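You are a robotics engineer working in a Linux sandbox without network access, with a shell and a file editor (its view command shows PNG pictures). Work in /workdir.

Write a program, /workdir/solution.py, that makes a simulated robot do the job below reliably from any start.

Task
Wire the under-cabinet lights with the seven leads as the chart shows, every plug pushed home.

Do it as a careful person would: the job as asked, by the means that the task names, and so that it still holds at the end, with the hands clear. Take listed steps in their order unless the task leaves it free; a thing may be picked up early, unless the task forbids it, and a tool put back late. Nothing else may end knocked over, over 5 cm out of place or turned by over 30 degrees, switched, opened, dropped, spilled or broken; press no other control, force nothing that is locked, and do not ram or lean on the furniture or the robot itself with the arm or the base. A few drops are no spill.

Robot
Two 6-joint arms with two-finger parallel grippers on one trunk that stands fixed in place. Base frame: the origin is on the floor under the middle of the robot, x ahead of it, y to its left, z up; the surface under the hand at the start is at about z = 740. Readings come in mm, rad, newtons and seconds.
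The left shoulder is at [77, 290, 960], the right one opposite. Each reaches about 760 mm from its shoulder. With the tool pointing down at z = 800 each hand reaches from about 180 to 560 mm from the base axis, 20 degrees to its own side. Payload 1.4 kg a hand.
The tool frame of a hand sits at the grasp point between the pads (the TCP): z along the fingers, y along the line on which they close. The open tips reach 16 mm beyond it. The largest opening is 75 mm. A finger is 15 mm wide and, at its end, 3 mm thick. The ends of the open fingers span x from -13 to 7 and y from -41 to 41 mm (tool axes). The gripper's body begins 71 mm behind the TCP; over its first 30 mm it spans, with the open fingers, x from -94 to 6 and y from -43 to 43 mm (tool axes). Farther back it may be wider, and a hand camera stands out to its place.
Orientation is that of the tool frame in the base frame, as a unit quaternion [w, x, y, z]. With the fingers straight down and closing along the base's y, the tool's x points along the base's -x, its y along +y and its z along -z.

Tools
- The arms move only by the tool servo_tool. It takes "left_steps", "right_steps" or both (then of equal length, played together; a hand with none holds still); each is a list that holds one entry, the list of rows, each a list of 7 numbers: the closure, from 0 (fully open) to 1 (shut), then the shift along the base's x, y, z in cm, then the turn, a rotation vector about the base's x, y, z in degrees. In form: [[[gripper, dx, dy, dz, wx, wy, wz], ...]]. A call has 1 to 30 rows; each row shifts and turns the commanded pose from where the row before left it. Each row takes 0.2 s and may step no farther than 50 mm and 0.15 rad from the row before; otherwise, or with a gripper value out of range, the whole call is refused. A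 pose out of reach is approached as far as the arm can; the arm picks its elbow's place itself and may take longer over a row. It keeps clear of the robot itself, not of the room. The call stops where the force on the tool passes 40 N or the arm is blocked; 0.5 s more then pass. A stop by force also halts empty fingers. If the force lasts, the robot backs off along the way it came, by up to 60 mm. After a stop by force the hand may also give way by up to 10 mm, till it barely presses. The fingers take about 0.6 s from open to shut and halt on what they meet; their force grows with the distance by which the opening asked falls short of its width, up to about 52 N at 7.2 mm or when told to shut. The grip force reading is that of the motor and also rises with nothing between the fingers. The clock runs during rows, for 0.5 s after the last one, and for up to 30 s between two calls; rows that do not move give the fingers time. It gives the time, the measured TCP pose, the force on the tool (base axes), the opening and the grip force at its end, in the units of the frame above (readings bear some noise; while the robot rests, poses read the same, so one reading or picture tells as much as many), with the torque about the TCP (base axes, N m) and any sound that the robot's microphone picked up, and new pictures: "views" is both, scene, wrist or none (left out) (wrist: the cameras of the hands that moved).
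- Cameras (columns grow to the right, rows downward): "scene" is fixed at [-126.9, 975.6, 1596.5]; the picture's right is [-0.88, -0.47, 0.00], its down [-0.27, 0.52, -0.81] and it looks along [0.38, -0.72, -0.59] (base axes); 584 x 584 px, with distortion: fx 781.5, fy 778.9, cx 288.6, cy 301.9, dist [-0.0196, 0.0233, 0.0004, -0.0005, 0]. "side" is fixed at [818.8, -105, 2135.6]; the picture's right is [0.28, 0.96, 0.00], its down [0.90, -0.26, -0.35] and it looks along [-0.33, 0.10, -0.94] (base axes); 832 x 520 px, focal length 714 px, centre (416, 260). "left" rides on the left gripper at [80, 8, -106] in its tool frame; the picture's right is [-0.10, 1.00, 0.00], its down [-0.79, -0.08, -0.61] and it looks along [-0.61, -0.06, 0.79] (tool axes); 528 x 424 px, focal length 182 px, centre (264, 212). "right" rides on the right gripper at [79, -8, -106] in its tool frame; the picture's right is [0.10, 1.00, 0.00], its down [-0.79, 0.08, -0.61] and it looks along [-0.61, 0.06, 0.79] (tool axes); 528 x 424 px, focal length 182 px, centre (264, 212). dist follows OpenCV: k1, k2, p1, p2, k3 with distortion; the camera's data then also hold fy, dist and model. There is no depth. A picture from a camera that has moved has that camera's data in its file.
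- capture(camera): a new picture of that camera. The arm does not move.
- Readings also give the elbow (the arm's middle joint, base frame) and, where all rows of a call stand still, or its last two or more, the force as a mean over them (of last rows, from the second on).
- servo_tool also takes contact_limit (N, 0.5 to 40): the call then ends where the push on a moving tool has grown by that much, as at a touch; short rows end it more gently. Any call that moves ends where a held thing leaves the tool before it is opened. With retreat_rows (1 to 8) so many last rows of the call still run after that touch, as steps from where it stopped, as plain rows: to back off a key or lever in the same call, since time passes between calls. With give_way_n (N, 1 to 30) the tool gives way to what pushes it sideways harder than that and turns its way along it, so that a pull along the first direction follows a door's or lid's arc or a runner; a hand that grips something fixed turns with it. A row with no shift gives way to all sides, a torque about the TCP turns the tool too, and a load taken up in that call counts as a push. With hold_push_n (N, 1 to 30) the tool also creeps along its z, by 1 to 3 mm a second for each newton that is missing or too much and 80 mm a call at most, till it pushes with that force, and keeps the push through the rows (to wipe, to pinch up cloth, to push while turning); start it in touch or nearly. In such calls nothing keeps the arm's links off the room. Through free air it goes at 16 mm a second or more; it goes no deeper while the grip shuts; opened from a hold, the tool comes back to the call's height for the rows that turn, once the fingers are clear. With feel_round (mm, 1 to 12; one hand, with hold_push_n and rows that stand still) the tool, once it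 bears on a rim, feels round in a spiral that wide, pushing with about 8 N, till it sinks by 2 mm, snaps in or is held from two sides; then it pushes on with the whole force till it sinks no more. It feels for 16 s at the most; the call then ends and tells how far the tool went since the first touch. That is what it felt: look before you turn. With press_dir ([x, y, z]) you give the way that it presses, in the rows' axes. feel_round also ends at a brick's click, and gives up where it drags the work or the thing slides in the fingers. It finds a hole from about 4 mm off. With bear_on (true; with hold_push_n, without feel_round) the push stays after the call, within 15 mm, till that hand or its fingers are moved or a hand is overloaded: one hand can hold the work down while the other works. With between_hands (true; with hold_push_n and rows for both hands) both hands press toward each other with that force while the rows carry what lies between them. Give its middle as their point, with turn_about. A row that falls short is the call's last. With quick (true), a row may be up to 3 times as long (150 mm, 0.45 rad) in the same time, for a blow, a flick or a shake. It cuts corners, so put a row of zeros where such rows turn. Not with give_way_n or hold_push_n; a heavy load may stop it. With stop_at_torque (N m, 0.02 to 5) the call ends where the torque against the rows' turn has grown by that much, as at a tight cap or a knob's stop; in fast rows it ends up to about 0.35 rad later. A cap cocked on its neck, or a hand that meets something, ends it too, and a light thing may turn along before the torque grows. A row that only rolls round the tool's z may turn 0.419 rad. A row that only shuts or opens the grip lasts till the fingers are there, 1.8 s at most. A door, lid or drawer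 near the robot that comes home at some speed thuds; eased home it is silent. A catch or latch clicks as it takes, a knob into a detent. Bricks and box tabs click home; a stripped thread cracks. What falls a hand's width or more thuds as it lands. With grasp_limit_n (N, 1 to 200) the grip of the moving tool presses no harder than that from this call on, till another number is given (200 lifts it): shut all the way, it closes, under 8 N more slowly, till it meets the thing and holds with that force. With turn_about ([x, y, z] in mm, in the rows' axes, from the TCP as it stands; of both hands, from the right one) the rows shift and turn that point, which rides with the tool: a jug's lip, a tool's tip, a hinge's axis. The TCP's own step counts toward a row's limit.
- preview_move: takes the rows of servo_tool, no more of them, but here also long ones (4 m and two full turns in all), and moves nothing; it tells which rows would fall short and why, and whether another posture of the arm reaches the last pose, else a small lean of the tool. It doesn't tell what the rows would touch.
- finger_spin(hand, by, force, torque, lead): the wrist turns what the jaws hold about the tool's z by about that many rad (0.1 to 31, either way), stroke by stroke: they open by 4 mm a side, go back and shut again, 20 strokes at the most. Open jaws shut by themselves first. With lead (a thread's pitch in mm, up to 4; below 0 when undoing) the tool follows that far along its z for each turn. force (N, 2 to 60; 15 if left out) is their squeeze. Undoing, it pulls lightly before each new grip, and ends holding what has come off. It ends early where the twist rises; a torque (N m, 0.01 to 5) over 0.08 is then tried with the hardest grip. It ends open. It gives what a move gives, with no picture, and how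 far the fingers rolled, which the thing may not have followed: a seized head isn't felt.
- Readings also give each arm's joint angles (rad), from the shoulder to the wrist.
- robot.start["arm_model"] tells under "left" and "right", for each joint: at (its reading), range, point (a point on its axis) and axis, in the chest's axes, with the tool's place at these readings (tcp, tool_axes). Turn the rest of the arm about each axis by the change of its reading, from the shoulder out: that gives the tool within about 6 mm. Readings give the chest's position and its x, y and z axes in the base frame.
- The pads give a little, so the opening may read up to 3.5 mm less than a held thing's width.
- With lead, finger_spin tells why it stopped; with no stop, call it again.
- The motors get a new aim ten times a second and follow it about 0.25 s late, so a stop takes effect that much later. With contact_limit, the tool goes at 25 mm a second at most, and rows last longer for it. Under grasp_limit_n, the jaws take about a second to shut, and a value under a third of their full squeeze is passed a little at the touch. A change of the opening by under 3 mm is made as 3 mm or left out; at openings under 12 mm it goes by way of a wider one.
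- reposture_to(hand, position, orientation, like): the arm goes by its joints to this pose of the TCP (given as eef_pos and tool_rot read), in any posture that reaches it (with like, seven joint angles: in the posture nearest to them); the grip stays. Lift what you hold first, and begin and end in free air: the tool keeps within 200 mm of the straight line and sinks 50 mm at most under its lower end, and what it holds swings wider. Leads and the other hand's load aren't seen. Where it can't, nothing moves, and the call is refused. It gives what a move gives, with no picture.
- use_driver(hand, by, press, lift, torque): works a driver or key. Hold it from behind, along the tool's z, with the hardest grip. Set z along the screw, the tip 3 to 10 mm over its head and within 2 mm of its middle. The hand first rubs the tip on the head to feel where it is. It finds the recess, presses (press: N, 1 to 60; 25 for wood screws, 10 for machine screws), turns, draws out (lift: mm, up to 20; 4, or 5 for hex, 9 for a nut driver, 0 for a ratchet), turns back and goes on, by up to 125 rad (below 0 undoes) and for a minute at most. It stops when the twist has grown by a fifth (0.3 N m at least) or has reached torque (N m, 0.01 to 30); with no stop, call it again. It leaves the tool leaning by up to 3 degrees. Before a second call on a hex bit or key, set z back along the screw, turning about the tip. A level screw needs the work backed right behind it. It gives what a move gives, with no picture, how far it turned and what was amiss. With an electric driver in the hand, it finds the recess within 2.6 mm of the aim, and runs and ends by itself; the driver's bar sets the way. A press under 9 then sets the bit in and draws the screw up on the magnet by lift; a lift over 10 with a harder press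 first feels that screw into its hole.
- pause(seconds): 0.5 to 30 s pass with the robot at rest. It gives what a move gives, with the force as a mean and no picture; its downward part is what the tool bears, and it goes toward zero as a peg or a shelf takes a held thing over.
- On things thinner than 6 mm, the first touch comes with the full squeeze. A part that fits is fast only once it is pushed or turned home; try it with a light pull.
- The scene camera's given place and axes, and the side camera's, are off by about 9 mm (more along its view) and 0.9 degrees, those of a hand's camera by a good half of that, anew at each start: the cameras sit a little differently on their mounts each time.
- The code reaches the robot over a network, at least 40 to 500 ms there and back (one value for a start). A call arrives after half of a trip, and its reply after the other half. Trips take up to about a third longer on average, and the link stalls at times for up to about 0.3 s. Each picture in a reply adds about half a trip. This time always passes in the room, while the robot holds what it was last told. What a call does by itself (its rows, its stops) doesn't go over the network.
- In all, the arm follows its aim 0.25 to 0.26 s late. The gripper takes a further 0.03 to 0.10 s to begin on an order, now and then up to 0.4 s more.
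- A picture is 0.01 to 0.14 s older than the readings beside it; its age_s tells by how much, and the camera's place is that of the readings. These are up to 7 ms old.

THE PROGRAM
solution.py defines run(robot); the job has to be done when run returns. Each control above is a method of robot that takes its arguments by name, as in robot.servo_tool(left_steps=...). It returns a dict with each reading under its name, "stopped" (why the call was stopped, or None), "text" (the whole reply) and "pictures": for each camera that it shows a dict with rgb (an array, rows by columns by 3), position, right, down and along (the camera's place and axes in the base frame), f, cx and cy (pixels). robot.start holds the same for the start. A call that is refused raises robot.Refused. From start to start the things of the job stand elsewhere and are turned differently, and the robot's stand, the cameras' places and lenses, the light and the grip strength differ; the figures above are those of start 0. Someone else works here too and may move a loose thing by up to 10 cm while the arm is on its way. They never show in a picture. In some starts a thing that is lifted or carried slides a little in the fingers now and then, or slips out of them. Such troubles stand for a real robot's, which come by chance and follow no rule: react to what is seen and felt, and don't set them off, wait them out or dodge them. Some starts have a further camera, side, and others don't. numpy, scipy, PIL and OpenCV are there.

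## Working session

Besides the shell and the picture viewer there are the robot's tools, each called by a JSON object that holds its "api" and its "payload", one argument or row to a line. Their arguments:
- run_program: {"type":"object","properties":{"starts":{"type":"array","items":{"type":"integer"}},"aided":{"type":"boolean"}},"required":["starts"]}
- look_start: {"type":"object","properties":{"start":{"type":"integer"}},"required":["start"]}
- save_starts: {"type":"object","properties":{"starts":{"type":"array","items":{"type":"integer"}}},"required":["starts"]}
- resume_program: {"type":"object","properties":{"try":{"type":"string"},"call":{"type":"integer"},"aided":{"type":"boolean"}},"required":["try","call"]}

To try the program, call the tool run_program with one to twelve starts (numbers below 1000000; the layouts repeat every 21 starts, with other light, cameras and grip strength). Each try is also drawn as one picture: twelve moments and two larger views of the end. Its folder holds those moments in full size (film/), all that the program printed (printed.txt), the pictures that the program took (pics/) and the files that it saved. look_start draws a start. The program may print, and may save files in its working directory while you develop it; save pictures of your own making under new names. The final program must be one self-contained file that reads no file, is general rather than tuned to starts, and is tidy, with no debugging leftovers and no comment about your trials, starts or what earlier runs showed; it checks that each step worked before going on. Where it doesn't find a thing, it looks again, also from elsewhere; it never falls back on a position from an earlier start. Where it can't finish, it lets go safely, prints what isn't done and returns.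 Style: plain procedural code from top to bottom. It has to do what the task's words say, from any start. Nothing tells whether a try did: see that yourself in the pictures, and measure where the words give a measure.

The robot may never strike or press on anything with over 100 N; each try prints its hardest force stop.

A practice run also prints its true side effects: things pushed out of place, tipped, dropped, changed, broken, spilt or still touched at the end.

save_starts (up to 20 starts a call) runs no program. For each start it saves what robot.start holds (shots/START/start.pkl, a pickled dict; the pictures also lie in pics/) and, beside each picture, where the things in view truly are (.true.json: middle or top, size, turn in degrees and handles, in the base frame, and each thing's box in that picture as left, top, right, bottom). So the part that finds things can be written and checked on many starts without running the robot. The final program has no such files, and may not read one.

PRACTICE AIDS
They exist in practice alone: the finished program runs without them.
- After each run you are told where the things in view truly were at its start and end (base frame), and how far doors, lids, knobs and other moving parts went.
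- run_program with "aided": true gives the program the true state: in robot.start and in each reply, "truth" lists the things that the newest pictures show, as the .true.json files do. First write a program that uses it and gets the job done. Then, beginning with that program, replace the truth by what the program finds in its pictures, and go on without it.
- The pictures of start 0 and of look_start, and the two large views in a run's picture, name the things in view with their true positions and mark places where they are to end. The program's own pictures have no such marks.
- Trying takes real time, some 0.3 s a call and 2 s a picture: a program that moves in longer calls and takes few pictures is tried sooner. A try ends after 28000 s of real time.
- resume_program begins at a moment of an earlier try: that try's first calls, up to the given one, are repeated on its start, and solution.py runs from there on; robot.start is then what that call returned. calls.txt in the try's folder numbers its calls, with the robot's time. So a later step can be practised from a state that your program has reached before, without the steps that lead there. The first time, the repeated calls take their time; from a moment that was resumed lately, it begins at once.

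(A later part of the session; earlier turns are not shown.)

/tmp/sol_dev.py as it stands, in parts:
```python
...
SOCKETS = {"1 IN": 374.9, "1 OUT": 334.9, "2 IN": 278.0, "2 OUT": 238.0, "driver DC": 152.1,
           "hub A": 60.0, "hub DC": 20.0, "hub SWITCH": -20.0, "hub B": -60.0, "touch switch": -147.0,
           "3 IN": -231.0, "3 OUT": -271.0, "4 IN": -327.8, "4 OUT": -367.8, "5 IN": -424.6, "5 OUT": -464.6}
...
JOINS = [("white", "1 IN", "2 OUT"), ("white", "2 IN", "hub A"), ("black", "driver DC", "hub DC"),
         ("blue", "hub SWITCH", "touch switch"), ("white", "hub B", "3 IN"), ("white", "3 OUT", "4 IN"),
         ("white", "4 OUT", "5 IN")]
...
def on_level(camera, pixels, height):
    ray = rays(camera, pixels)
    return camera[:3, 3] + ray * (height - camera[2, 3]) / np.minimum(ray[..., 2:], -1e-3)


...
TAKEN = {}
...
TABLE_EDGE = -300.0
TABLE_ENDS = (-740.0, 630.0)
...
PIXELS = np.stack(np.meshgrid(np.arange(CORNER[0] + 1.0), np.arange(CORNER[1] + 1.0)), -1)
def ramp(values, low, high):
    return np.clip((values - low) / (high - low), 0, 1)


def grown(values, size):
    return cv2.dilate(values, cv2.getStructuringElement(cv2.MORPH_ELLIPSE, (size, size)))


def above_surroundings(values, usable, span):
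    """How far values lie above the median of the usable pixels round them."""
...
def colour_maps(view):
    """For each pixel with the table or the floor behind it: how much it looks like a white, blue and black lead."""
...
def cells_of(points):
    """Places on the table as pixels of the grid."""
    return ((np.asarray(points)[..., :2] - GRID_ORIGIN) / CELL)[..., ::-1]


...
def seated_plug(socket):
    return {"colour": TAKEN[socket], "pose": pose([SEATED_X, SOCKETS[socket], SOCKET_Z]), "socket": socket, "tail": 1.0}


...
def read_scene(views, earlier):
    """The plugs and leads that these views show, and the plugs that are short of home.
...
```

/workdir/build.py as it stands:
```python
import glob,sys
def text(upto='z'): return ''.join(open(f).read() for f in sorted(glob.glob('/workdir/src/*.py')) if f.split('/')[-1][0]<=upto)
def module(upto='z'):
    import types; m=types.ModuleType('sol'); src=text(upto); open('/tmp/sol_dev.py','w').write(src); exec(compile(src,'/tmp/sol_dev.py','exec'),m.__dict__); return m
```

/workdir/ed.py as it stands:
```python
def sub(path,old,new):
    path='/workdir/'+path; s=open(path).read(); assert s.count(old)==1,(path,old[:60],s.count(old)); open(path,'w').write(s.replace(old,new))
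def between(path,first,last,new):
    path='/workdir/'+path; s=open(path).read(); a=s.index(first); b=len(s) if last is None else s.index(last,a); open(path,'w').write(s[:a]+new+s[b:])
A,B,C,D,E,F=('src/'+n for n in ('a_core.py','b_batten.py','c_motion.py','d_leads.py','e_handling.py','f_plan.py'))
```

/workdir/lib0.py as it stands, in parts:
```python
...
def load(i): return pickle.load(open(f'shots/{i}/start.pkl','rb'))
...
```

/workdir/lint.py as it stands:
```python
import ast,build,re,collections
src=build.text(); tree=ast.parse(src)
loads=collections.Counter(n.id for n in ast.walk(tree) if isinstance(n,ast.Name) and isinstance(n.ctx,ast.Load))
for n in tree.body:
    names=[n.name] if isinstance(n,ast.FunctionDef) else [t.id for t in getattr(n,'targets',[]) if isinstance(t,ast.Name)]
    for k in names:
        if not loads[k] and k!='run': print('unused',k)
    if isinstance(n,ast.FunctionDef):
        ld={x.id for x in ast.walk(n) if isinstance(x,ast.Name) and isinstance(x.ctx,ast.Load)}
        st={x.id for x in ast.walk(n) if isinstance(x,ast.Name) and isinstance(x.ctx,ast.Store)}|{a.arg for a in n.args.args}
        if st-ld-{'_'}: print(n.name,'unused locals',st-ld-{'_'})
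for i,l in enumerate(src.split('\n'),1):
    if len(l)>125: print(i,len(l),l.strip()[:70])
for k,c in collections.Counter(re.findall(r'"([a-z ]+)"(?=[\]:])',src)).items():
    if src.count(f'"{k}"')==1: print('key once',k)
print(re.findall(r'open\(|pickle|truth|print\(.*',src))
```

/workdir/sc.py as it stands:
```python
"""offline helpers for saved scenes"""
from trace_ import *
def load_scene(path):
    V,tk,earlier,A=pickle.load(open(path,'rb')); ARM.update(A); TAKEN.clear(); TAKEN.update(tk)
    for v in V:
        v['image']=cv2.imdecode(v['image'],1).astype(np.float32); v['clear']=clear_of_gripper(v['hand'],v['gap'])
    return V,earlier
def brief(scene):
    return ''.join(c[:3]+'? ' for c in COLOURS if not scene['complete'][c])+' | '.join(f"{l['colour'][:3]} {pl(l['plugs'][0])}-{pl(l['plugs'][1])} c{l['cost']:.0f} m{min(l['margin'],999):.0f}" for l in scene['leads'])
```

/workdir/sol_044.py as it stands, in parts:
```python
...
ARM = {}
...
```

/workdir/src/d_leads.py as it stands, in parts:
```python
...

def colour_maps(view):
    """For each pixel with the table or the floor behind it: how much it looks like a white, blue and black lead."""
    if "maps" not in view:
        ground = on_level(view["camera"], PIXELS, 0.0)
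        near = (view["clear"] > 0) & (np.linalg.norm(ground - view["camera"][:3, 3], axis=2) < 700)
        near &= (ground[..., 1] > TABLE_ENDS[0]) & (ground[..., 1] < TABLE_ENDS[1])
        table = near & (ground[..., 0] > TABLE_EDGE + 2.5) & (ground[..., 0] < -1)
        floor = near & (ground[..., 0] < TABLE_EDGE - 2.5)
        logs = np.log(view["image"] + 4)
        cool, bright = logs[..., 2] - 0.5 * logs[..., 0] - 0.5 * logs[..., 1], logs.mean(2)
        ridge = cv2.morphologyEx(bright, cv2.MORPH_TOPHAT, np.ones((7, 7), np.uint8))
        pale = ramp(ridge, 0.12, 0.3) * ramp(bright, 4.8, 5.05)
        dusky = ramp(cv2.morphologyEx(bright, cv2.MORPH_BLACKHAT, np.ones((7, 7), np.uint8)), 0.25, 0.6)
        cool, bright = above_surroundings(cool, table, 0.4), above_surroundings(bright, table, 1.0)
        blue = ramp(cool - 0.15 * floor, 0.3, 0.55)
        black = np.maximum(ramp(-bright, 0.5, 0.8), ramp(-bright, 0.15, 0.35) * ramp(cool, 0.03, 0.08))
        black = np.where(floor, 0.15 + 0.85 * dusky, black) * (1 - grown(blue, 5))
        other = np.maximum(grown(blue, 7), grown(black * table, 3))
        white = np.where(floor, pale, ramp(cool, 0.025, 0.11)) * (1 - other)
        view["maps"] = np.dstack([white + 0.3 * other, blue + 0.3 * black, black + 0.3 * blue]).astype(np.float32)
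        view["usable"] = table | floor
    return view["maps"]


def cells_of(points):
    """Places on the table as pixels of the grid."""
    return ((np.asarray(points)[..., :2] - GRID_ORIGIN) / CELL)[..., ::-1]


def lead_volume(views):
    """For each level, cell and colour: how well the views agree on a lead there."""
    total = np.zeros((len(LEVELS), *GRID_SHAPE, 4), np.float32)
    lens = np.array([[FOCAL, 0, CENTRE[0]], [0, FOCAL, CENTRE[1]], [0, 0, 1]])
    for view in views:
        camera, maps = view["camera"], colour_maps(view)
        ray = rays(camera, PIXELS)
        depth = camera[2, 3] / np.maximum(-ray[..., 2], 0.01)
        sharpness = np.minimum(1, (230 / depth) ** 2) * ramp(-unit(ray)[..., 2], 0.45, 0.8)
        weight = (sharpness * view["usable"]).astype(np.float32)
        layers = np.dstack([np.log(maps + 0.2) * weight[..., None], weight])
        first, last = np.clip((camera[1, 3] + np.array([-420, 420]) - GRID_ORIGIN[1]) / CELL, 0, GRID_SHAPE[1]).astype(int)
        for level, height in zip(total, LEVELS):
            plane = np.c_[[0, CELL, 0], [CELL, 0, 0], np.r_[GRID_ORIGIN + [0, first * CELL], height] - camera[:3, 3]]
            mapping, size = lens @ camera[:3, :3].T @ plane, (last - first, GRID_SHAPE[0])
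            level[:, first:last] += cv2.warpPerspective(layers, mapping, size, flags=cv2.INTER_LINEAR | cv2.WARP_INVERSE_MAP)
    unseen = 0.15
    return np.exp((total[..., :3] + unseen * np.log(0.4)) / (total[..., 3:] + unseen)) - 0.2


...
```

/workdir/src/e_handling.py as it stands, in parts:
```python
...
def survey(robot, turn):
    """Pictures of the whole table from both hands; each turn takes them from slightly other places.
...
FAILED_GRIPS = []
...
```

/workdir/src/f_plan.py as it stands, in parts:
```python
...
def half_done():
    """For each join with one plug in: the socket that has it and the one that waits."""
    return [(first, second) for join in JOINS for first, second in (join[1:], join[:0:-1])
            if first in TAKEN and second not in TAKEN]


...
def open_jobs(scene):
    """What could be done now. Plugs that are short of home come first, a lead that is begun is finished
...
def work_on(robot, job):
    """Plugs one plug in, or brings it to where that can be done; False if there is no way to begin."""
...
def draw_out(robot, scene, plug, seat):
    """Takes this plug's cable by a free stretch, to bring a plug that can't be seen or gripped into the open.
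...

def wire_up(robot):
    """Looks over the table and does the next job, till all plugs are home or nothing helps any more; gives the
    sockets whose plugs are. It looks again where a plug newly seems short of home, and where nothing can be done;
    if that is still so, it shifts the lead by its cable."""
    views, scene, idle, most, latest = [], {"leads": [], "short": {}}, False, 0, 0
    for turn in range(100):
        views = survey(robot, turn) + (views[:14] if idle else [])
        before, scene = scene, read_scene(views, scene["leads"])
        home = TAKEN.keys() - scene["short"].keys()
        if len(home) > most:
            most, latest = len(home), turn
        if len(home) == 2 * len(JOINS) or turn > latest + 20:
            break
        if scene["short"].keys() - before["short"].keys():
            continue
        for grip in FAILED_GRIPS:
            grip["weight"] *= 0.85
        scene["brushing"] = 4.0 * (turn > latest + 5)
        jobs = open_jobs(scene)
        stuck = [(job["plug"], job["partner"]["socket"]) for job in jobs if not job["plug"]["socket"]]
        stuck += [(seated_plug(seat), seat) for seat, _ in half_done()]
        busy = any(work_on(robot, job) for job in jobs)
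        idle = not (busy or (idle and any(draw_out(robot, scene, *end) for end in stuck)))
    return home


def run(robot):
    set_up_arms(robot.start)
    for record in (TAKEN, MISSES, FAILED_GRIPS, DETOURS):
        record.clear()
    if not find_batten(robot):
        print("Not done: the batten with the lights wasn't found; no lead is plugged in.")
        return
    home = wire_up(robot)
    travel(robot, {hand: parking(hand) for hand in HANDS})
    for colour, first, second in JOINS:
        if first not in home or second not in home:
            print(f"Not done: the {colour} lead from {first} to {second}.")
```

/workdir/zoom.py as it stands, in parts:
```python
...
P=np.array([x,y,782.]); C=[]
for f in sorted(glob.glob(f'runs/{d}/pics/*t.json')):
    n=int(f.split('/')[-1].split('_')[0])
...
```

{"api": "run_program", "payload": {
  "starts": [83,86,87,88,89,90,91,92,93,94,95,96],
  "aided": false
}}

```text
start 83: the program ran to its end; ended at 1107 s after 453 calls; force stops 0; side effects: none; picture: runs/044_start83/film.png
truly, at the start (base frame, mm): white lead middle [304.0, 439.0, 743.0]; white plug middle [405.0, 416.0, 747.0], turned -120.0 degrees; white plug middle [375.0, 364.0, 747.0], turned -120.0 degrees; white lead middle [400.0, 231.0, 743.0]; white plug middle [502.0, 261.0, 747.0], turned -90.0 degrees; white plug middle [501.0, 201.0, 747.0], turned -90.0 degrees; blue lead middle [367.0, 111.0, 743.0]; blue plug middle [470.0, 149.0, 747.0], turned -85.0 degrees; blue plug middle [475.0, 90.0, 747.0], turned -85.0 degrees; white lead middle [339.0, -50.0, 743.0]; white plug middle [411.0, 25.0, 747.0], turned -61.0 degrees; white plug middle [440.0, -27.0, 747.0], turned -61.0 degrees; white lead middle [344.0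, -151.0, 743.0]; white plug middle [441.0, -110.0, 747.0], turned -84.0 degrees; white plug middle [448.0, -170.0, 747.0], turned -84.0 degrees; black lead middle [411.0, -221.0, 743.0]
truly, at the end (base frame, mm): white lead middle [453.0, 360.0, 761.0]; white plug middle [547.0, 430.0, 782.0], turned -90.0 degrees; white plug middle [547.0, 293.0, 782.0], turned -90.0 degrees; white lead middle [461.0, 223.0, 764.0]; white plug middle [547.0, 333.0, 782.0], turned -89.0 degrees; white plug middle [547.0, 115.0, 782.0], turned -90.0 degrees; blue lead middle [448.0, -31.0, 761.0]; blue plug middle [549.0, 35.0, 782.0], turned -89.0 degrees; blue plug middle [549.0, -92.0, 782.0], turned -90.0 degrees; white lead middle [456.0, -88.0, 761.0]; white plug middle [547.0, -5.0, 782.0], turned -90.0 degrees; white plug middle [547.0, -176.0, 782.0], turned -90.0 degrees; white lead middle [448.0, -247.0, 761.0]; white plug middle [547.0, -216.0, 782.0], turned -90.0 degrees; white plug middle [547.0, -273.0, 782.0], turned -90.0 degrees; black lead middle [449.0, 131.0, 761.0]

start 86: the program did not end by itself; ended at 152 s after 69 calls; force stops 0; side effects: none; picture: runs/044_start86/film.png
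truly, at the start (base frame, mm): white lead middle [393.0, 239.0, 743.0]; white plug middle [494.0, 264.0, 747.0], turned -93.0 degrees; white plug middle [491.0, 204.0, 747.0], turned -93.0 degrees; white lead middle [404.0, 53.0, 743.0]; white plug middle [495.0, 109.0, 747.0], turned -77.0 degrees; white plug middle [510.0, 51.0, 747.0], turned -76.0 degrees; blue lead middle [360.0, -31.0, 743.0]; blue plug middle [470.0, -30.0, 747.0], turned -102.0 degrees; blue plug middle [458.0, -62.0, 747.0], turned -94.0 degrees; white lead middle [396.0, -151.0, 743.0]; white plug middle [500.0, -148.0, 747.0], turned -105.0 degrees; white plug middle [485.0, -206.0, 747.0], turned -105.0 degrees; white lead middle [307.0, -175.0, 744.0]; white plug middle [416.0, -169.0, 747.0], turned -100.0 degrees; white plug middle [396.0, -223.0, 747.0], turned -101.0 degrees; black lead middle [323.0, -410.0, 743.0]
truly, at the end (base frame, mm): white lead middle [393.0, 239.0, 743.0]; white plug middle [494.0, 264.0, 747.0], turned -93.0 degrees; white plug middle [491.0, 204.0, 747.0], turned -93.0 degrees; white lead middle [404.0, 53.0, 743.0]; white plug middle [495.0, 109.0, 747.0], turned -77.0 degrees; white plug middle [510.0, 51.0, 747.0], turned -76.0 degrees; blue lead middle [360.0, -31.0, 743.0]; blue plug middle [470.0, -30.0, 747.0], turned -102.0 degrees; blue plug middle [458.0, -62.0, 747.0], turned -94.0 degrees; white lead middle [396.0, -151.0, 743.0]; white plug middle [500.0, -148.0, 747.0], turned -105.0 degrees; white plug middle [485.0, -206.0, 747.0], turned -105.0 degrees; white lead middle [307.0, -175.0, 744.0]; white plug middle [416.0, -169.0, 747.0], turned -100.0 degrees; white plug middle [396.0, -223.0, 747.0], turned -101.0 degrees; black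 lead middle [323.0, -410.0, 743.0]

start 87: the program ran to its end; ended at 1857 s after 619 calls; force stops 0; side effects: none; picture: runs/044_start87/film.png
truly, at the start (base frame, mm): white lead middle [337.0, 388.0, 743.0]; white plug middle [441.0, 395.0, 747.0], turned -103.0 degrees; white plug middle [428.0, 337.0, 747.0], turned -103.0 degrees; white lead middle [381.0, 212.0, 744.0]; white plug middle [463.0, 274.0, 747.0], turned -75.0 degrees; white plug middle [494.0, 207.0, 747.0], turned -79.0 degrees; blue lead middle [384.0, 156.0, 744.0]; blue plug middle [494.0, 146.0, 747.0], turned -113.0 degrees; blue plug middle [472.0, 89.0, 747.0], turned -109.0 degrees; white lead middle [411.0, -26.0, 743.0]; white plug middle [511.0, 4.0, 747.0], turned -90.0 degrees; white plug middle [511.0, -56.0, 747.0], turned -90.0 degrees; white lead middle [380.0, -140.0, 744.0]; white plug middle [478.0, -100.0, 747.0], turned -84.0 degrees; white plug middle [484.0, -160.0, 747.0], turned -86.0 degrees; black lead middle [358.0, -211.0, 744.0]
truly, at the end (base frame, mm): white lead middle [464.0, 227.0, 767.0]; white plug middle [547.0, 333.0, 782.0], turned -90.0 degrees; white plug middle [547.0, 115.0, 782.0], turned -91.0 degrees; white lead middle [456.0, 375.0, 769.0]; white plug middle [547.0, 293.0, 782.0], turned -90.0 degrees; white plug middle [547.0, 430.0, 782.0], turned 23.0 degrees; blue lead middle [461.0, -33.0, 771.0]; blue plug middle [549.0, 35.0, 782.0], turned 91.0 degrees; blue plug middle [549.0, -92.0, 782.0], turned 90.0 degrees; white lead middle [456.0, -91.0, 761.0]; white plug middle [547.0, -5.0, 782.0], turned -90.0 degrees; white plug middle [547.0, -176.0, 782.0], turned -90.0 degrees; white lead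 middle [447.0, -249.0, 766.0]; white plug middle [547.0, -216.0, 782.0], turned -90.0 degrees; white plug middle [547.0, -273.0, 782.0], turned 92.0 degrees; black lead middle [448.0, 144.0, 760.0]

start 88: the program ran to its end; ended at 1253 s after 523 calls; force stops 0; side effects: none; picture: runs/044_start88/film.png
truly, at the start (base frame, mm): white lead middle [258.0, 333.0, 743.0]; white plug middle [361.0, 352.0, 747.0], turned -96.0 degrees; white plug middle [354.0, 292.0, 747.0], turned -96.0 degrees; white lead middle [355.0, 242.0, 743.0]; white plug middle [463.0, 235.0, 747.0], turned -114.0 degrees; white plug middle [439.0, 180.0, 747.0], turned -113.0 degrees; blue lead middle [279.0, 31.0, 743.0]; blue plug middle [374.0, 86.0, 747.0], turned -76.0 degrees; blue plug middle [388.0, 28.0, 747.0], turned -76.0 degrees; white lead middle [341.0, -77.0, 743.0]; white plug middle [437.0, -42.0, 747.0], turned -83.0 degrees; white plug middle [444.0, -102.0, 747.0], turned -83.0 degrees; white lead middle [251.0, -173.0, 743.0]; white plug middle [342.0, -122.0, 747.0], turned -77.0 degrees; white plug middle [357.0, -179.0, 747.0], turned -81.0 degrees; black lead middle [315.0, -179.0, 746.0]
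truly, at the end (base frame, mm): white lead middle [419.0, 315.0, 766.0]; white plug middle [497.0, 243.0, 782.0], turned -91.0 degrees; white plug middle [497.0, 380.0, 782.0], turned -90.0 degrees; white lead middle [412.0, 176.0, 761.0]; white plug middle [497.0, 283.0, 782.0], turned -89.0 degrees; white plug middle [497.0, 65.0, 782.0], turned -91.0 degrees; blue lead middle [398.0, -80.0, 761.0]; blue plug middle [499.0, -15.0, 782.0], turned -90.0 degrees; blue plug middle [499.0, -142.0, 782.0], turned -90.0 degrees; white lead middle [406.0, -139.0, 760.0]; white plug middle [496.0, -55.0, 782.0], turned -90.0 degrees; white plug middle [497.0, -226.0, 782.0], turned -90.0 degrees; white lead middle [398.0, -297.0, 762.0]; white plug middle [497.0, -266.0, 782.0], turned -90.0 degrees; white plug middle [497.0, -323.0, 782.0], turned -90.0 degrees; black lead middle [414.0, 94.0, 763.0]

start 89: the program did not end by itself; ended at 740 s after 320 calls; force stops 0; side effects: none; picture: runs/044_start89/film.png
truly, at the start (base frame, mm): white lead middle [298.0, 297.0, 743.0]; white plug middle [402.0, 286.0, 747.0], turned -113.0 degrees; white plug middle [379.0, 231.0, 747.0], turned -113.0 degrees; white lead middle [352.0, 158.0, 743.0]; white plug middle [458.0, 151.0, 747.0], turned -110.0 degrees; white plug middle [437.0, 95.0, 747.0], turned -110.0 degrees; blue lead middle [368.0, 10.0, 743.0]; blue plug middle [477.0, 24.0, 747.0], turned -99.0 degrees; blue plug middle [468.0, -35.0, 747.0], turned -99.0 degrees; white lead middle [380.0, -97.0, 743.0]; white plug middle [483.0, -77.0, 747.0], turned -96.0 degrees; white plug middle [477.0, -137.0, 747.0], turned -96.0 degrees; white lead middle [300.0, -172.0, 743.0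]; white plug middle [386.0, -110.0, 747.0], turned -70.0 degrees; white plug middle [406.0, -166.0, 747.0], turned -71.0 degrees; black lead middle [288.0, -334.0, 743.0]
truly, at the end (base frame, mm): white lead middle [452.0, 264.0, 761.0]; white plug middle [546.0, 330.0, 781.0], turned -90.0 degrees; white plug middle [547.0, 193.0, 782.0], turned -91.0 degrees; white lead middle [352.0, 158.0, 743.0]; white plug middle [458.0, 151.0, 747.0], turned -110.0 degrees; white plug middle [437.0, 95.0, 747.0], turned -110.0 degrees; blue lead middle [368.0, 10.0, 743.0]; blue plug middle [477.0, 24.0, 747.0], turned -99.0 degrees; blue plug middle [468.0, -35.0, 747.0], turned -99.0 degrees; white lead middle [456.0, -189.0, 761.0]; white plug middle [547.0, -105.0, 782.0], turned -90.0 degrees; white plug middle [547.0, -276.0, 782.0], turned -90.0 degrees; white lead middle [448.0, -347.0, 762.0]; white plug middle [547.0, -316.0, 782.0], turned -90.0 degrees; white plug middle [547.0, -373.0, 782.0], turned -90.0 degrees; black lead middle [340.0, -627.0, 743.0]

start 90: the program ran to its end; ended at 1427 s after 521 calls; force stops 0; side effects: none; picture: runs/044_start90/film.png
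truly, at the start (base frame, mm): white lead middle [301.0, 315.0, 743.0]; white plug middle [378.0, 385.0, 747.0], turned -64.0 degrees; white plug middle [404.0, 331.0, 747.0], turned -64.0 degrees; white lead middle [405.0, 204.0, 743.0]; white plug middle [478.0, 282.0, 747.0], turned -60.0 degrees; white plug middle [507.0, 229.0, 747.0], turned -60.0 degrees; blue lead middle [362.0, 141.0, 744.0]; blue plug middle [469.0, 170.0, 747.0], turned -91.0 degrees; blue plug middle [468.0, 109.0, 747.0], turned -93.0 degrees; white lead middle [413.0, 27.0, 744.0]; white plug middle [513.0, 53.0, 747.0], turned -91.0 degrees; white plug middle [512.0, -4.0, 747.0], turned -92.0 degrees; white lead middle [396.0, -25.0, 744.0]; white plug middle [500.0, -48.0, 747.0], turned -119.0 degrees; white plug middle [470.0, -100.0, 747.0], turned -120.0 degrees; black lead middle [384.0, -270.0, 743.0]
truly, at the end (base frame, mm): white lead middle [453.0, 361.0, 761.0]; white plug middle [547.0, 430.0, 782.0], turned -90.0 degrees; white plug middle [547.0, 293.0, 782.0], turned -90.0 degrees; white lead middle [463.0, 223.0, 760.0]; white plug middle [547.0, 333.0, 782.0], turned -90.0 degrees; white plug middle [547.0, 115.0, 782.0], turned -90.0 degrees; blue lead middle [448.0, -30.0, 761.0]; blue plug middle [549.0, 35.0, 782.0], turned -90.0 degrees; blue plug middle [549.0, -92.0, 782.0], turned -90.0 degrees; white lead middle [457.0, -89.0, 761.0]; white plug middle [547.0, -5.0, 782.0], turned -90.0 degrees; white plug middle [547.0, -176.0, 782.0], turned -90.0 degrees; white lead middle [448.0, -248.0, 761.0]; white plug middle [546.0, -216.0, 782.0], turned -90.0 degrees; white plug middle [547.0, -273.0, 782.0], turned -90.0 degrees; black lead middle [450.0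, 156.0, 762.0]

start 91: the program ran to its end; ended at 1165 s after 493 calls; force stops 0; side effects: none; picture: runs/044_start91/film.png
truly, at the start (base frame, mm): white lead middle [366.0, 392.0, 743.0]; white plug middle [436.0, 471.0, 747.0], turned -58.0 degrees; white plug middle [467.0, 419.0, 747.0], turned -58.0 degrees; white lead middle [278.0, 337.0, 745.0]; white plug middle [383.0, 337.0, 747.0], turned -107.0 degrees; white plug middle [366.0, 275.0, 747.0], turned -110.0 degrees; blue lead middle [340.0, 259.0, 743.0]; blue plug middle [446.0, 289.0, 747.0], turned -90.0 degrees; blue plug middle [446.0, 229.0, 747.0], turned -90.0 degrees; white lead middle [322.0, 17.0, 743.0]; white plug middle [400.0, 87.0, 747.0], turned -64.0 degrees; white plug middle [424.0, 32.0, 747.0], turned -67.0 degrees; white lead middle [275.0, -53.0, 746.0]; white plug middle [344.0, 35.0, 747.0], turned -50.0 degrees; white plug middle [368.0, -18.0, 747.0], turned -49.0 degrees; black lead middle [317.0, -84.0, 743.0]
truly, at the end (base frame, mm): white lead middle [403.0, 413.0, 761.0]; white plug middle [497.0, 480.0, 782.0], turned -89.0 degrees; white plug middle [497.0, 343.0, 782.0], turned -90.0 degrees; white lead middle [413.0, 273.0, 760.0]; white plug middle [497.0, 383.0, 782.0], turned -90.0 degrees; white plug middle [497.0, 165.0, 782.0], turned -90.0 degrees; blue lead middle [398.0, 20.0, 760.0]; blue plug middle [499.0, 85.0, 782.0], turned -90.0 degrees; blue plug middle [499.0, -42.0, 782.0], turned -90.0 degrees; white lead middle [407.0, -38.0, 761.0]; white plug middle [497.0, 45.0, 782.0], turned -90.0 degrees; white plug middle [497.0, -126.0, 782.0], turned -90.0 degrees; white lead middle [398.0, -198.0, 761.0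]; white plug middle [496.0, -166.0, 782.0], turned -90.0 degrees; white plug middle [497.0, -223.0, 782.0], turned -90.0 degrees; black lead middle [398.0, 193.0, 761.0]

start 92: the program ran to its end; ended at 1167 s after 509 calls; force stops 0; side effects: none; picture: runs/044_start92/film.png
truly, at the start (base frame, mm): white lead middle [348.0, 241.0, 743.0]; white plug middle [451.0, 249.0, 747.0], turned -102.0 degrees; white plug middle [439.0, 190.0, 747.0], turned -102.0 degrees; white lead middle [285.0, -24.0, 743.0]; white plug middle [367.0, 43.0, 747.0], turned -67.0 degrees; white plug middle [390.0, -12.0, 747.0], turned -67.0 degrees; blue lead middle [368.0, 12.0, 745.0]; blue plug middle [473.0, -12.0, 747.0], turned -116.0 degrees; blue plug middle [446.0, -66.0, 747.0], turned -116.0 degrees; white lead middle [370.0, -125.0, 743.0]; white plug middle [474.0, -120.0, 747.0], turned -104.0 degrees; white plug middle [459.0, -178.0, 747.0], turned -104.0 degrees; white lead middle [321.0, -249.0, 743.0]; white plug middle [426.0, -232.0, 747.0], turned -98.0 degrees; white plug middle [417.0, -292.0, 747.0], turned -98.0 degrees; black lead middle [390.0, -437.0, 743.0]
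truly, at the end (base frame, mm): white lead middle [453.0, 210.0, 760.0]; white plug middle [547.0, 280.0, 782.0], turned -90.0 degrees; white plug middle [547.0, 143.0, 782.0], turned -90.0 degrees; white lead middle [462.0, 72.0, 762.0]; white plug middle [547.0, 183.0, 782.0], turned -90.0 degrees; white plug middle [547.0, -35.0, 782.0], turned -91.0 degrees; blue lead middle [448.0, -177.0, 762.0]; blue plug middle [549.0, -115.0, 782.0], turned -90.0 degrees; blue plug middle [549.0, -242.0, 782.0], turned -90.0 degrees; white lead middle [456.0, -238.0, 761.0]; white plug middle [547.0, -155.0, 782.0], turned -90.0 degrees; white plug middle [547.0, -326.0, 782.0], turned -90.0 degrees; white lead middle [448.0, -397.0, 761.0]; white plug middle [547.0, -366.0, 782.0], turned -89.0 degrees; white plug middle [547.0, -423.0, 782.0], turned -90.0 degrees; black lead middle [450.0, 5.0, 761.0]

start 93: the program ran to its end; ended at 1219 s after 521 calls; force stops 0; side effects: none; picture: runs/044_start93/film.png
truly, at the start (base frame, mm): white lead middle [357.0, 259.0, 743.0]; white plug middle [449.0, 308.0, 747.0], turned -79.0 degrees; white plug middle [460.0, 249.0, 747.0], turned -79.0 degrees; white lead middle [408.0, 102.0, 743.0]; white plug middle [495.0, 163.0, 747.0], turned -72.0 degrees; white plug middle [514.0, 106.0, 747.0], turned -71.0 degrees; blue lead middle [334.0, 32.0, 745.0]; blue plug middle [446.0, 30.0, 747.0], turned -106.0 degrees; blue plug middle [425.0, -28.0, 747.0], turned -108.0 degrees; white lead middle [399.0, -40.0, 743.0]; white plug middle [501.0, -15.0, 747.0], turned -93.0 degrees; white plug middle [497.0, -75.0, 747.0], turned -94.0 degrees; white lead middle [383.0, -302.0, 743.0];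 white plug middle [458.0, -228.0, 747.0], turned -62.0 degrees; white plug middle [486.0, -281.0, 747.0], turned -62.0 degrees; black lead middle [296.0, -392.0, 744.0]
truly, at the end (base frame, mm): white lead middle [453.0, 260.0, 761.0]; white plug middle [547.0, 330.0, 782.0], turned -89.0 degrees; white plug middle [547.0, 193.0, 782.0], turned -90.0 degrees; white lead middle [462.0, 124.0, 761.0]; white plug middle [547.0, 233.0, 782.0], turned -89.0 degrees; white plug middle [547.0, 15.0, 782.0], turned -90.0 degrees; blue lead middle [464.0, -124.0, 764.0]; blue plug middle [549.0, -192.0, 782.0], turned -90.0 degrees; blue plug middle [549.0, -65.0, 782.0], turned -90.0 degrees; white lead middle [457.0, -192.0, 760.0]; white plug middle [547.0, -105.0, 782.0], turned -89.0 degrees; white plug middle [547.0, -276.0, 782.0], turned -90.0 degrees; white lead middle [448.0, -345.0, 761.0]; white plug middle [547.0, -316.0, 782.0], turned -90.0 degrees; white plug middle [547.0, -373.0, 782.0], turned -90.0 degrees; black lead middle [464.0, 44.0, 764.0]

start 94: the program ran to its end; ended at 1365 s after 552 calls; force stops 0; side effects: none; picture: runs/044_start94/film.png
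truly, at the start (base frame, mm): white lead middle [315.0, 401.0, 743.0]; white plug middle [418.0, 384.0, 747.0], turned -116.0 degrees; white plug middle [391.0, 330.0, 747.0], turned -116.0 degrees; white lead middle [263.0, 252.0, 743.0]; white plug middle [366.0, 277.0, 747.0], turned -93.0 degrees; white plug middle [362.0, 217.0, 747.0], turned -93.0 degrees; blue lead middle [302.0, 176.0, 743.0]; blue plug middle [417.0, 168.0, 747.0], turned -124.0 degrees; blue plug middle [383.0, 118.0, 747.0], turned -124.0 degrees; white lead middle [279.0, -5.0, 743.0]; white plug middle [383.0, -1.0, 747.0], turned -105.0 degrees; white plug middle [368.0, -59.0, 747.0], turned -105.0 degrees; white lead middle [349.0, -83.0, 743.0]; white plug middle [457.0, -65.0, 747.0], turned -128.0 degrees; white plug middle [420.0, -112.0, 747.0], turned -128.0 degrees; black lead middle [259.0, -290.0, 743.0]
truly, at the end (base frame, mm): white lead middle [430.0, 238.0, 765.0]; white plug middle [497.0, 333.0, 782.0], turned -90.0 degrees; white plug middle [496.0, 116.0, 782.0], turned -93.0 degrees; white lead middle [418.0, 366.0, 764.0]; white plug middle [497.0, 293.0, 782.0], turned -91.0 degrees; white plug middle [497.0, 430.0, 782.0], turned -90.0 degrees; blue lead middle [405.0, -53.0, 764.0]; blue plug middle [499.0, 35.0, 782.0], turned -90.0 degrees; blue plug middle [499.0, -92.0, 782.0], turned -90.0 degrees; white lead middle [406.0, -88.0, 761.0]; white plug middle [497.0, -5.0, 782.0], turned -90.0 degrees; white plug middle [497.0, -176.0, 782.0], turned -90.0 degrees; white lead middle [419.0, -291.0, 767.0]; white plug middle [497.0, -216.0, 782.0], turned -90.0 degrees; white plug middle [497.0, -273.0, 782.0], turned -90.0 degrees; black lead middle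 [398.0, 139.0, 761.0]

start 95: the program ran to its end; ended at 1232 s after 477 calls; force stops 0; side effects: none; picture: runs/044_start95/film.png
truly, at the start (base frame, mm): white lead middle [303.0, 254.0, 743.0]; white plug middle [379.0, 325.0, 747.0], turned -64.0 degrees; white plug middle [406.0, 271.0, 747.0], turned -63.0 degrees; white lead middle [242.0, 177.0, 744.0]; white plug middle [345.0, 203.0, 747.0], turned -92.0 degrees; white plug middle [343.0, 146.0, 747.0], turned -92.0 degrees; blue lead middle [343.0, 123.0, 743.0]; blue plug middle [448.0, 157.0, 747.0], turned -88.0 degrees; blue plug middle [450.0, 97.0, 747.0], turned -88.0 degrees; white lead middle [266.0, -60.0, 743.0]; white plug middle [349.0, 3.0, 747.0], turned -68.0 degrees; white plug middle [370.0, -51.0, 747.0], turned -71.0 degrees; white lead middle [262.0, -106.0, 745.0]; white plug middle [369.0, -112.0, 747.0], turned -108.0 degrees; white plug middle [347.0, -168.0, 747.0], turned -110.0 degrees; black lead middle [356.0, -289.0, 743.0]
truly, at the end (base frame, mm): white lead middle [403.0, 314.0, 761.0]; white plug middle [497.0, 380.0, 782.0], turned -90.0 degrees; white plug middle [497.0, 243.0, 782.0], turned -90.0 degrees; white lead middle [412.0, 177.0, 763.0]; white plug middle [497.0, 283.0, 782.0], turned -90.0 degrees; white plug middle [497.0, 65.0, 782.0], turned -90.0 degrees; blue lead middle [398.0, -78.0, 760.0]; blue plug middle [499.0, -15.0, 782.0], turned -90.0 degrees; blue plug middle [499.0, -142.0, 782.0], turned -90.0 degrees; white lead middle [407.0, -142.0, 761.0]; white plug middle [497.0, -55.0, 782.0], turned -90.0 degrees; white plug middle [497.0, -226.0, 782.0], turned -90.0 degrees; white lead middle [398.0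, -297.0, 761.0]; white plug middle [497.0, -266.0, 782.0], turned -90.0 degrees; white plug middle [497.0, -323.0, 782.0], turned -90.0 degrees; black lead middle [398.0, 89.0, 760.0]

start 96: the program did not end by itself; ended at 103 s after 32 calls; force stops 0; side effects: none; picture: runs/044_start96/film.png
truly, at the start (base frame, mm): white lead middle [357.0, 372.0, 743.0]; white plug middle [450.0, 419.0, 747.0], turned -80.0 degrees; white plug middle [461.0, 360.0, 747.0], turned -80.0 degrees; white lead middle [290.0, 169.0, 743.0]; white plug middle [376.0, 231.0, 747.0], turned -70.0 degrees; white plug middle [396.0, 175.0, 747.0], turned -70.0 degrees; blue lead middle [334.0, 47.0, 743.0]; blue plug middle [440.0, 76.0, 747.0], turned -91.0 degrees; blue plug middle [439.0, 16.0, 747.0], turned -91.0 degrees; white lead middle [343.0, -45.0, 743.0]; white plug middle [442.0, -14.0, 747.0], turned -90.0 degrees; white plug middle [443.0, -74.0, 747.0], turned -90.0 degrees; white lead middle [309.0, -186.0, 743.0]; white plug middle [411.0, -157.0, 747.0], turned -91.0 degrees; white plug middle [410.0, -217.0, 747.0], turned -91.0 degrees; black lead middle [287.0, -356.0, 744.0]
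truly, at the end (base frame, mm): white lead middle [357.0, 372.0, 743.0]; white plug middle [450.0, 419.0, 747.0], turned -80.0 degrees; white plug middle [461.0, 360.0, 747.0], turned -80.0 degrees; white lead middle [290.0, 169.0, 743.0]; white plug middle [376.0, 231.0, 747.0], turned -70.0 degrees; white plug middle [396.0, 175.0, 747.0], turned -70.0 degrees; blue lead middle [334.0, 47.0, 743.0]; blue plug middle [440.0, 76.0, 747.0], turned -91.0 degrees; blue plug middle [439.0, 16.0, 747.0], turned -91.0 degrees; white lead middle [343.0, -45.0, 743.0]; white plug middle [442.0, -14.0, 747.0], turned -90.0 degrees; white plug middle [443.0, -74.0, 747.0], turned -90.0 degrees; white lead middle [309.0, -186.0, 743.0]; white plug middle [411.0, -157.0, 747.0], turned -91.0 degrees; white plug middle [410.0, -217.0, 747.0], turned -91.0 degrees; black lead middle [304.0, -602.0, 744.0]
```

```bash
cd /workdir; for s in 83 86 87 88 89 90 91 92 93 94 95 96; do echo "== $s: $(wc -c < runs/044_start$s/printed.txt) bytes"; tail -25 runs/044_start$s/printed.txt | cut -c1-220; done; for s in 86 89 96; do echo "-- $s"; ls -la --time-style=full-iso runs/044_start$s | head; tail -4 runs/044_start$s/calls.txt | cut -c1-200; done; free -m; nproc
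```

```text
== 83: 0 bytes
== 86: 0 bytes
== 87: 0 bytes
== 88: 0 bytes
== 89: 0 bytes
== 90: 0 bytes
== 91: 0 bytes
== 92: 0 bytes
== 93: 0 bytes
== 94: 0 bytes
== 95: 0 bytes
== 96: 0 bytes
-- 86
total 1312
drwxr-xr-x   4 agent agent    4096 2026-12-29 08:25:12.736598212 +0000 .
drwxr-xr-x 114 agent agent    4096 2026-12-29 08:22:19.936804028 +0000 ..
-rw-r--r--   1 agent agent    1464 1970-01-01 00:00:00.000000000 +0000 calls.txt
drwxr-xr-x   2 agent agent    4096 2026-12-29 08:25:12.652598209 +0000 film
-rw-r--r--   1 agent agent 1226853 1970-01-01 00:00:00.000000000 +0000 film.png
drwxr-xr-x   2 agent agent    4096 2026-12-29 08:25:03.696568667 +0000 pics
-rw-r--r--   1 agent agent       0 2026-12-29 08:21:19.291517923 +0000 printed.txt
-rw-r--r--   1 agent agent   91844 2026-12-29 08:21:18.985817341 +0000 solution.py
66 144.2 s servo_tool
67 146.5 s servo_tool
68 149.4 s servo_tool
69 151.7 s servo_tool
-- 89
total 1320
drwxr-xr-x   4 agent agent    4096 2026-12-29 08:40:40.332632115 +0000 .
drwxr-xr-x 114 agent agent    4096 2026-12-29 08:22:19.936804028 +0000 ..
-rw-r--r--   1 agent agent    7208 1970-01-01 00:00:00.000000000 +0000 calls.txt
drwxr-xr-x   2 agent agent    4096 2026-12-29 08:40:40.300632114 +0000 film
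-rw-r--r--   1 agent agent 1215458 1970-01-01 00:00:00.000000000 +0000 film.png
drwxr-xr-x   2 agent agent   20480 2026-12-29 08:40:15.509085459 +0000 pics
-rw-r--r--   1 agent agent       0 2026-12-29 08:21:42.136761901 +0000 printed.txt
-rw-r--r--   1 agent agent   91844 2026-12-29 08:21:41.762919333 +0000 solution.py
317 732.4 s servo_tool
318 735.2 s servo_tool
319 737.7 s servo_tool
320 740.2 s servo_tool
-- 96
total 1392
drwxr-xr-x   4 agent agent    4096 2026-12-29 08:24:47.664597296 +0000 .
drwxr-xr-x 114 agent agent    4096 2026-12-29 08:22:19.936804028 +0000 ..
-rw-r--r--   1 agent agent     661 1970-01-01 00:00:00.000000000 +0000 calls.txt
drwxr-xr-x   2 agent agent    4096 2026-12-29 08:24:47.376597286 +0000 film
-rw-r--r--   1 agent agent 1310353 1970-01-01 00:00:00.000000000 +0000 film.png
drwxr-xr-x   2 agent agent    4096 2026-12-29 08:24:29.052596616 +0000 pics
-rw-r--r--   1 agent agent       0 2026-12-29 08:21:42.949831142 +0000 printed.txt
-rw-r--r--   1 agent agent   91844 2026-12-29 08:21:42.615783152 +0000 solution.py
29 94.8 s servo_tool
30 97.4 s servo_tool
31 99.8 s servo_tool
32 102.3 s servo_tool
               total        used        free      shared  buff/cache   available
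Mem:            3984         288        3752          13         134        3695
Swap:              0           0           0
2
```

```bash
cd /workdir && cp -r src src_044 && cat > /tmp/e5.py <<'EOF'
from ed import *
between(D,'def colour_maps(','def cells_of(','''def colour_maps(view):
    """How much each pixel looks like a white, blue and black lead, and which have the table or the floor behind them."""
    ground = on_level(view["camera"], PIXELS, 0.0)
    near = (view["clear"] > 0) & (np.linalg.norm(ground - view["camera"][:3, 3], axis=2) < 700)
    near &= (ground[..., 1] > TABLE_ENDS[0]) & (ground[..., 1] < TABLE_ENDS[1])
    table = near & (ground[..., 0] > TABLE_EDGE + 2.5) & (ground[..., 0] < -1)
    floor = near & (ground[..., 0] < TABLE_EDGE - 2.5)
    logs = np.log(view["image"] + 4)
    cool, bright = logs[..., 2] - 0.5 * logs[..., 0] - 0.5 * logs[..., 1], logs.mean(2)
    ridge = cv2.morphologyEx(bright, cv2.MORPH_TOPHAT, np.ones((7, 7), np.uint8))
    pale = ramp(ridge, 0.12, 0.3) * ramp(bright, 4.8, 5.05)
    dusky = ramp(cv2.morphologyEx(bright, cv2.MORPH_BLACKHAT, np.ones((7, 7), np.uint8)), 0.25, 0.6)
    cool, bright = above_surroundings(cool, table, 0.4), above_surroundings(bright, table, 1.0)
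    blue = ramp(cool - 0.15 * floor, 0.3, 0.55)
    black = np.maximum(ramp(-bright, 0.5, 0.8), ramp(-bright, 0.15, 0.35) * ramp(cool, 0.03, 0.08))
    black = np.where(floor, 0.15 + 0.85 * dusky, black) * (1 - grown(blue, 5))
    other = np.maximum(grown(blue, 7), grown(black * table, 3))
    white = np.where(floor, pale, ramp(cool, 0.025, 0.11)) * (1 - other)
    return np.dstack([white + 0.3 * other, blue + 0.3 * black, black + 0.3 * blue]).astype(np.float32), table | floor


''')
sub(D,'''        camera, maps = view["camera"], colour_maps(view)
''','''        camera, (maps, usable) = view["camera"], colour_maps(view)
''')
sub(D,'(sharpness * view["usable"])','(sharpness * usable)')
sub(D,'''    return np.exp((total[..., :3] + unseen * np.log(0.4)) / (total[..., 3:] + unseen)) - 0.2
''','''    for level in total:
        level[..., :3] = np.exp((level[..., :3] + unseen * np.log(0.4)) / (level[..., 3:] + unseen)) - 0.2
    return total[..., :3]
''')
between(F,'def wire_up(','def run(','''def do_next_job(robot, scene, idle):
    """Does the most promising job that can be begun, and tells whether there was one. If there was none
    the last time either, a lead is shifted by its cable."""
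    for grip in FAILED_GRIPS:
        grip["weight"] *= 0.85
    jobs = open_jobs(scene)
    stuck = [(job["plug"], job["partner"]["socket"]) for job in jobs if not job["plug"]["socket"]]
    stuck += [(seated_plug(seat), seat) for seat, _ in half_done()]
    return any(work_on(robot, job) for job in jobs) or (idle and any(draw_out(robot, scene, *end) for end in stuck))


def wire_up(robot):
    """Looks over the table and does the next job, till all plugs are home or nothing helps any more; gives the
    sockets whose plugs are. Where a plug newly seems short of home, it looks again first."""
    views, leads, short, idle, most, latest = [], [], set(), False, 0, 0
    for turn in range(100):
        views = views[:14] if idle else []
        views = survey(robot, turn) + views
        scene = read_scene(views, leads)
        leads, confirmed, short = scene["leads"], short >= set(scene["short"]), set(scene["short"])
        home = set(TAKEN) - short
        if len(home) > most:
            most, latest = len(home), turn
        if len(home) == 2 * len(JOINS) or turn > latest + 20:
            break
        if confirmed:
            scene["brushing"] = 4.0 * (turn > latest + 5)
            idle = not do_next_job(robot, scene, idle)
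        del scene
    return home


''')
EOF
PYTHONPATH=/workdir python /tmp/e5.py && python lint.py | grep -v 'key once'; python t29.py; grep -n '"maps"\|"usable"' src/*
```

```text
['print("Not done: the batten with the lights wasn\'t found; no lead is plugged in.")', 'print(f"Not done: the {colour} lead from {first} to {second}.")']
2.3.5 after import (81, 84)
(125, 125) (229, 235) float32 4.0s whi (-100,244,7 -1d s1.51 t0.52)-(-101,184,7 -1d s1.48 t0.59) c18 m118 | whi (-141,284,7 -14d s1.47 t0.37)-(-126,342,7 -14d s1.38 t0.32) c18 m118 | wh
(194, 235) (192, 239) float32 3.4s whi 3 OUT-4 IN c28 m999 | whi 4 OUT-5 IN c23 m999 | whi (-101,184,7 -1d s1.45 t0.56)-(-101,244,7 -1d s1.44 t0.56) c23 m168 | whi (-141,284,6 -14d s1.4
(228, 239) (243, 243) float32 3.3s whi hub B-3 IN c19 m999 | whi 3 OUT-4 IN c25 m999 | whi 4 OUT-5 IN c25 m999 | whi (-103,449,7 -1d s1.55 t0.68)-(-137,525,7 9d s1.42 t0.70) c12 m219 | 
(213, 243) (192, 243) float32 2.6s whi 1 IN-2 OUT c23 m999 | whi 2 IN-hub A c20 m999 | whi hub B-3 IN c20 m999 | whi 3 OUT-4 IN c25 m999 | whi 4 OUT-5 IN c24 m999 | blu hub SWITCH-touch
(192, 243)
```

```bash
cd /workdir && cat > /tmp/e6.py <<'EOF'
from ed import *
sub(F,"        del scene\n","        del scene  # It is large, so it goes before the next one is made.\n")
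EOF
PYTHONPATH=/workdir python /tmp/e6.py && cat > t30.py <<'EOF'
from sc import *
import glob,importlib.util
sp=importlib.util.spec_from_file_location('old','/workdir/sol_044.py'); O=importlib.util.module_from_spec(sp); sp.loader.exec_module(O)
n=d=0
for f in sorted(glob.glob('runs/043_*/scene*.pkl'))[::5]:
    V,e=load_scene(f); O.ARM.update(ARM); O.TAKEN.clear(); O.TAKEN.update(TAKEN)
    a=read_scene(V,e); b=O.read_scene(V,e); n+=1
    if brief(a)!=brief(b) or a['short']!=b['short']: d+=1; print(f); print(brief(a)); print(brief(b))
print(n,d)
EOF
python t30.py | cut -c1-400 | tail -12; ls runs/044_start83/film; python -c "
import cv2
print(cv2.imread('/workdir/runs/044_start83/film.png').shape)"; cat start0/pics/000_side.json | head -c 300
```

```text
31 0
00_0s.png
01_36s.png
02_77s.png
03_124s.png
04_176s.png
05_254s.png
06_366s.png
07_514s.png
08_709s.png
09_838s.png
10_997s.png
11_1107s.png
(1000, 1280, 3)
{"position": [818.8, -105.0, 2135.6], "right": [0.2779, 0.9606, 0.0], "down": [0.901, -0.2606, -0.3469], "along": [-0.3332, 0.0964, -0.9379], "f": 714.3, "cx": 416.0, "cy": 260.0, "age_s": 0.107}
```

View /workdir/runs/044_start83/film.png

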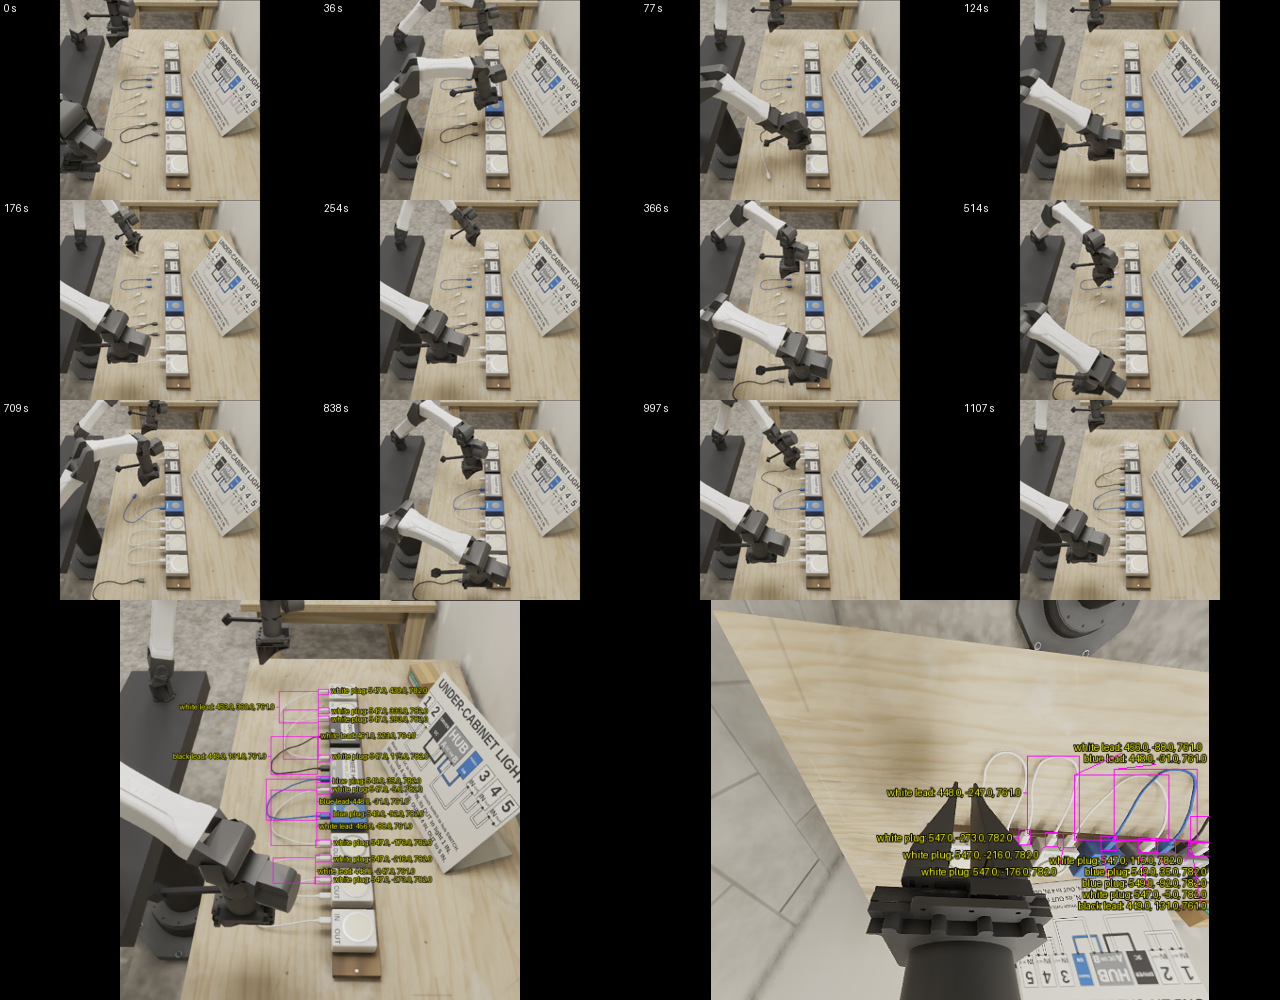

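```bash
cd /workdir && cat > endv.py <<'EOF'
"""endv.py RUNNO hubx:huby ... : rectified strip of the sockets from the last survey, one row per start"""
import sys,glob,json,numpy as np,cv2
sys.path.insert(0,'/workdir')
import build; S=build.module()
rows=[]
for arg in sys.argv[2:]:
    s,x,y=arg.split(':'); x,y=float(x)+14.3,float(y); d=f'runs/{sys.argv[1]}_start{s}'
    F=sorted(glob.glob(d+'/pics/*t.json'),key=lambda f:int(f.split('/')[-1].split('_')[0]))[-14:]
    T=[]
    for name in sorted((n for j in S.JOINS for n in j[1:]),key=lambda n:-S.SOCKETS[n]):
        P=np.array([x-12,y+S.SOCKETS[name],782.]); C=[]
        for f in F:
            j=json.load(open(f)); v=P-j['position']; z=v@j['along']; u=np.array([v@j['right'],v@j['down']])*j['f']/z+[j['cx'],j['cy']]
            if z>50 and 30<u[0]<500 and 30<u[1]<395 and not(u[1]>190 and 190<u[0]<340): C.append((np.linalg.norm(v)+abs(v[1]),f,tuple(u)))
        _,f,u=min(C); t=cv2.getRectSubPix(cv2.imread(f[:-4]+'png'),(44,52),u)
        T.append(cv2.copyMakeBorder(cv2.resize(t,(108,128),interpolation=cv2.INTER_CUBIC)[::-1,::-1],1,1,1,1,0))
    r=np.hstack(T); cv2.putText(r,s,(3,14),0,.5,(0,0,255)); rows.append(r)
cv2.imwrite('v/a.png',np.vstack(rows))
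EOF
python endv.py 044 83:547:55 87:547:55 88:497:5 90:547:55 91:497:105 92:547:-95 93:547:-45 94:497:55 95:497:5; python -c "
import cv2,numpy as np
im=cv2.imread('/workdir/runs/044_start83/film/00_0s.png'); print(im.shape); h=im.shape[0]
c=im[int(.16*h):int(.7*h),int(.6*h):]; cv2.imwrite('/workdir/v/b.png',cv2.resize(c,None,fx=800/c.shape[0],fy=800/c.shape[0],interpolation=cv2.INTER_CUBIC))"
```

```text
(400, 640, 3)
```

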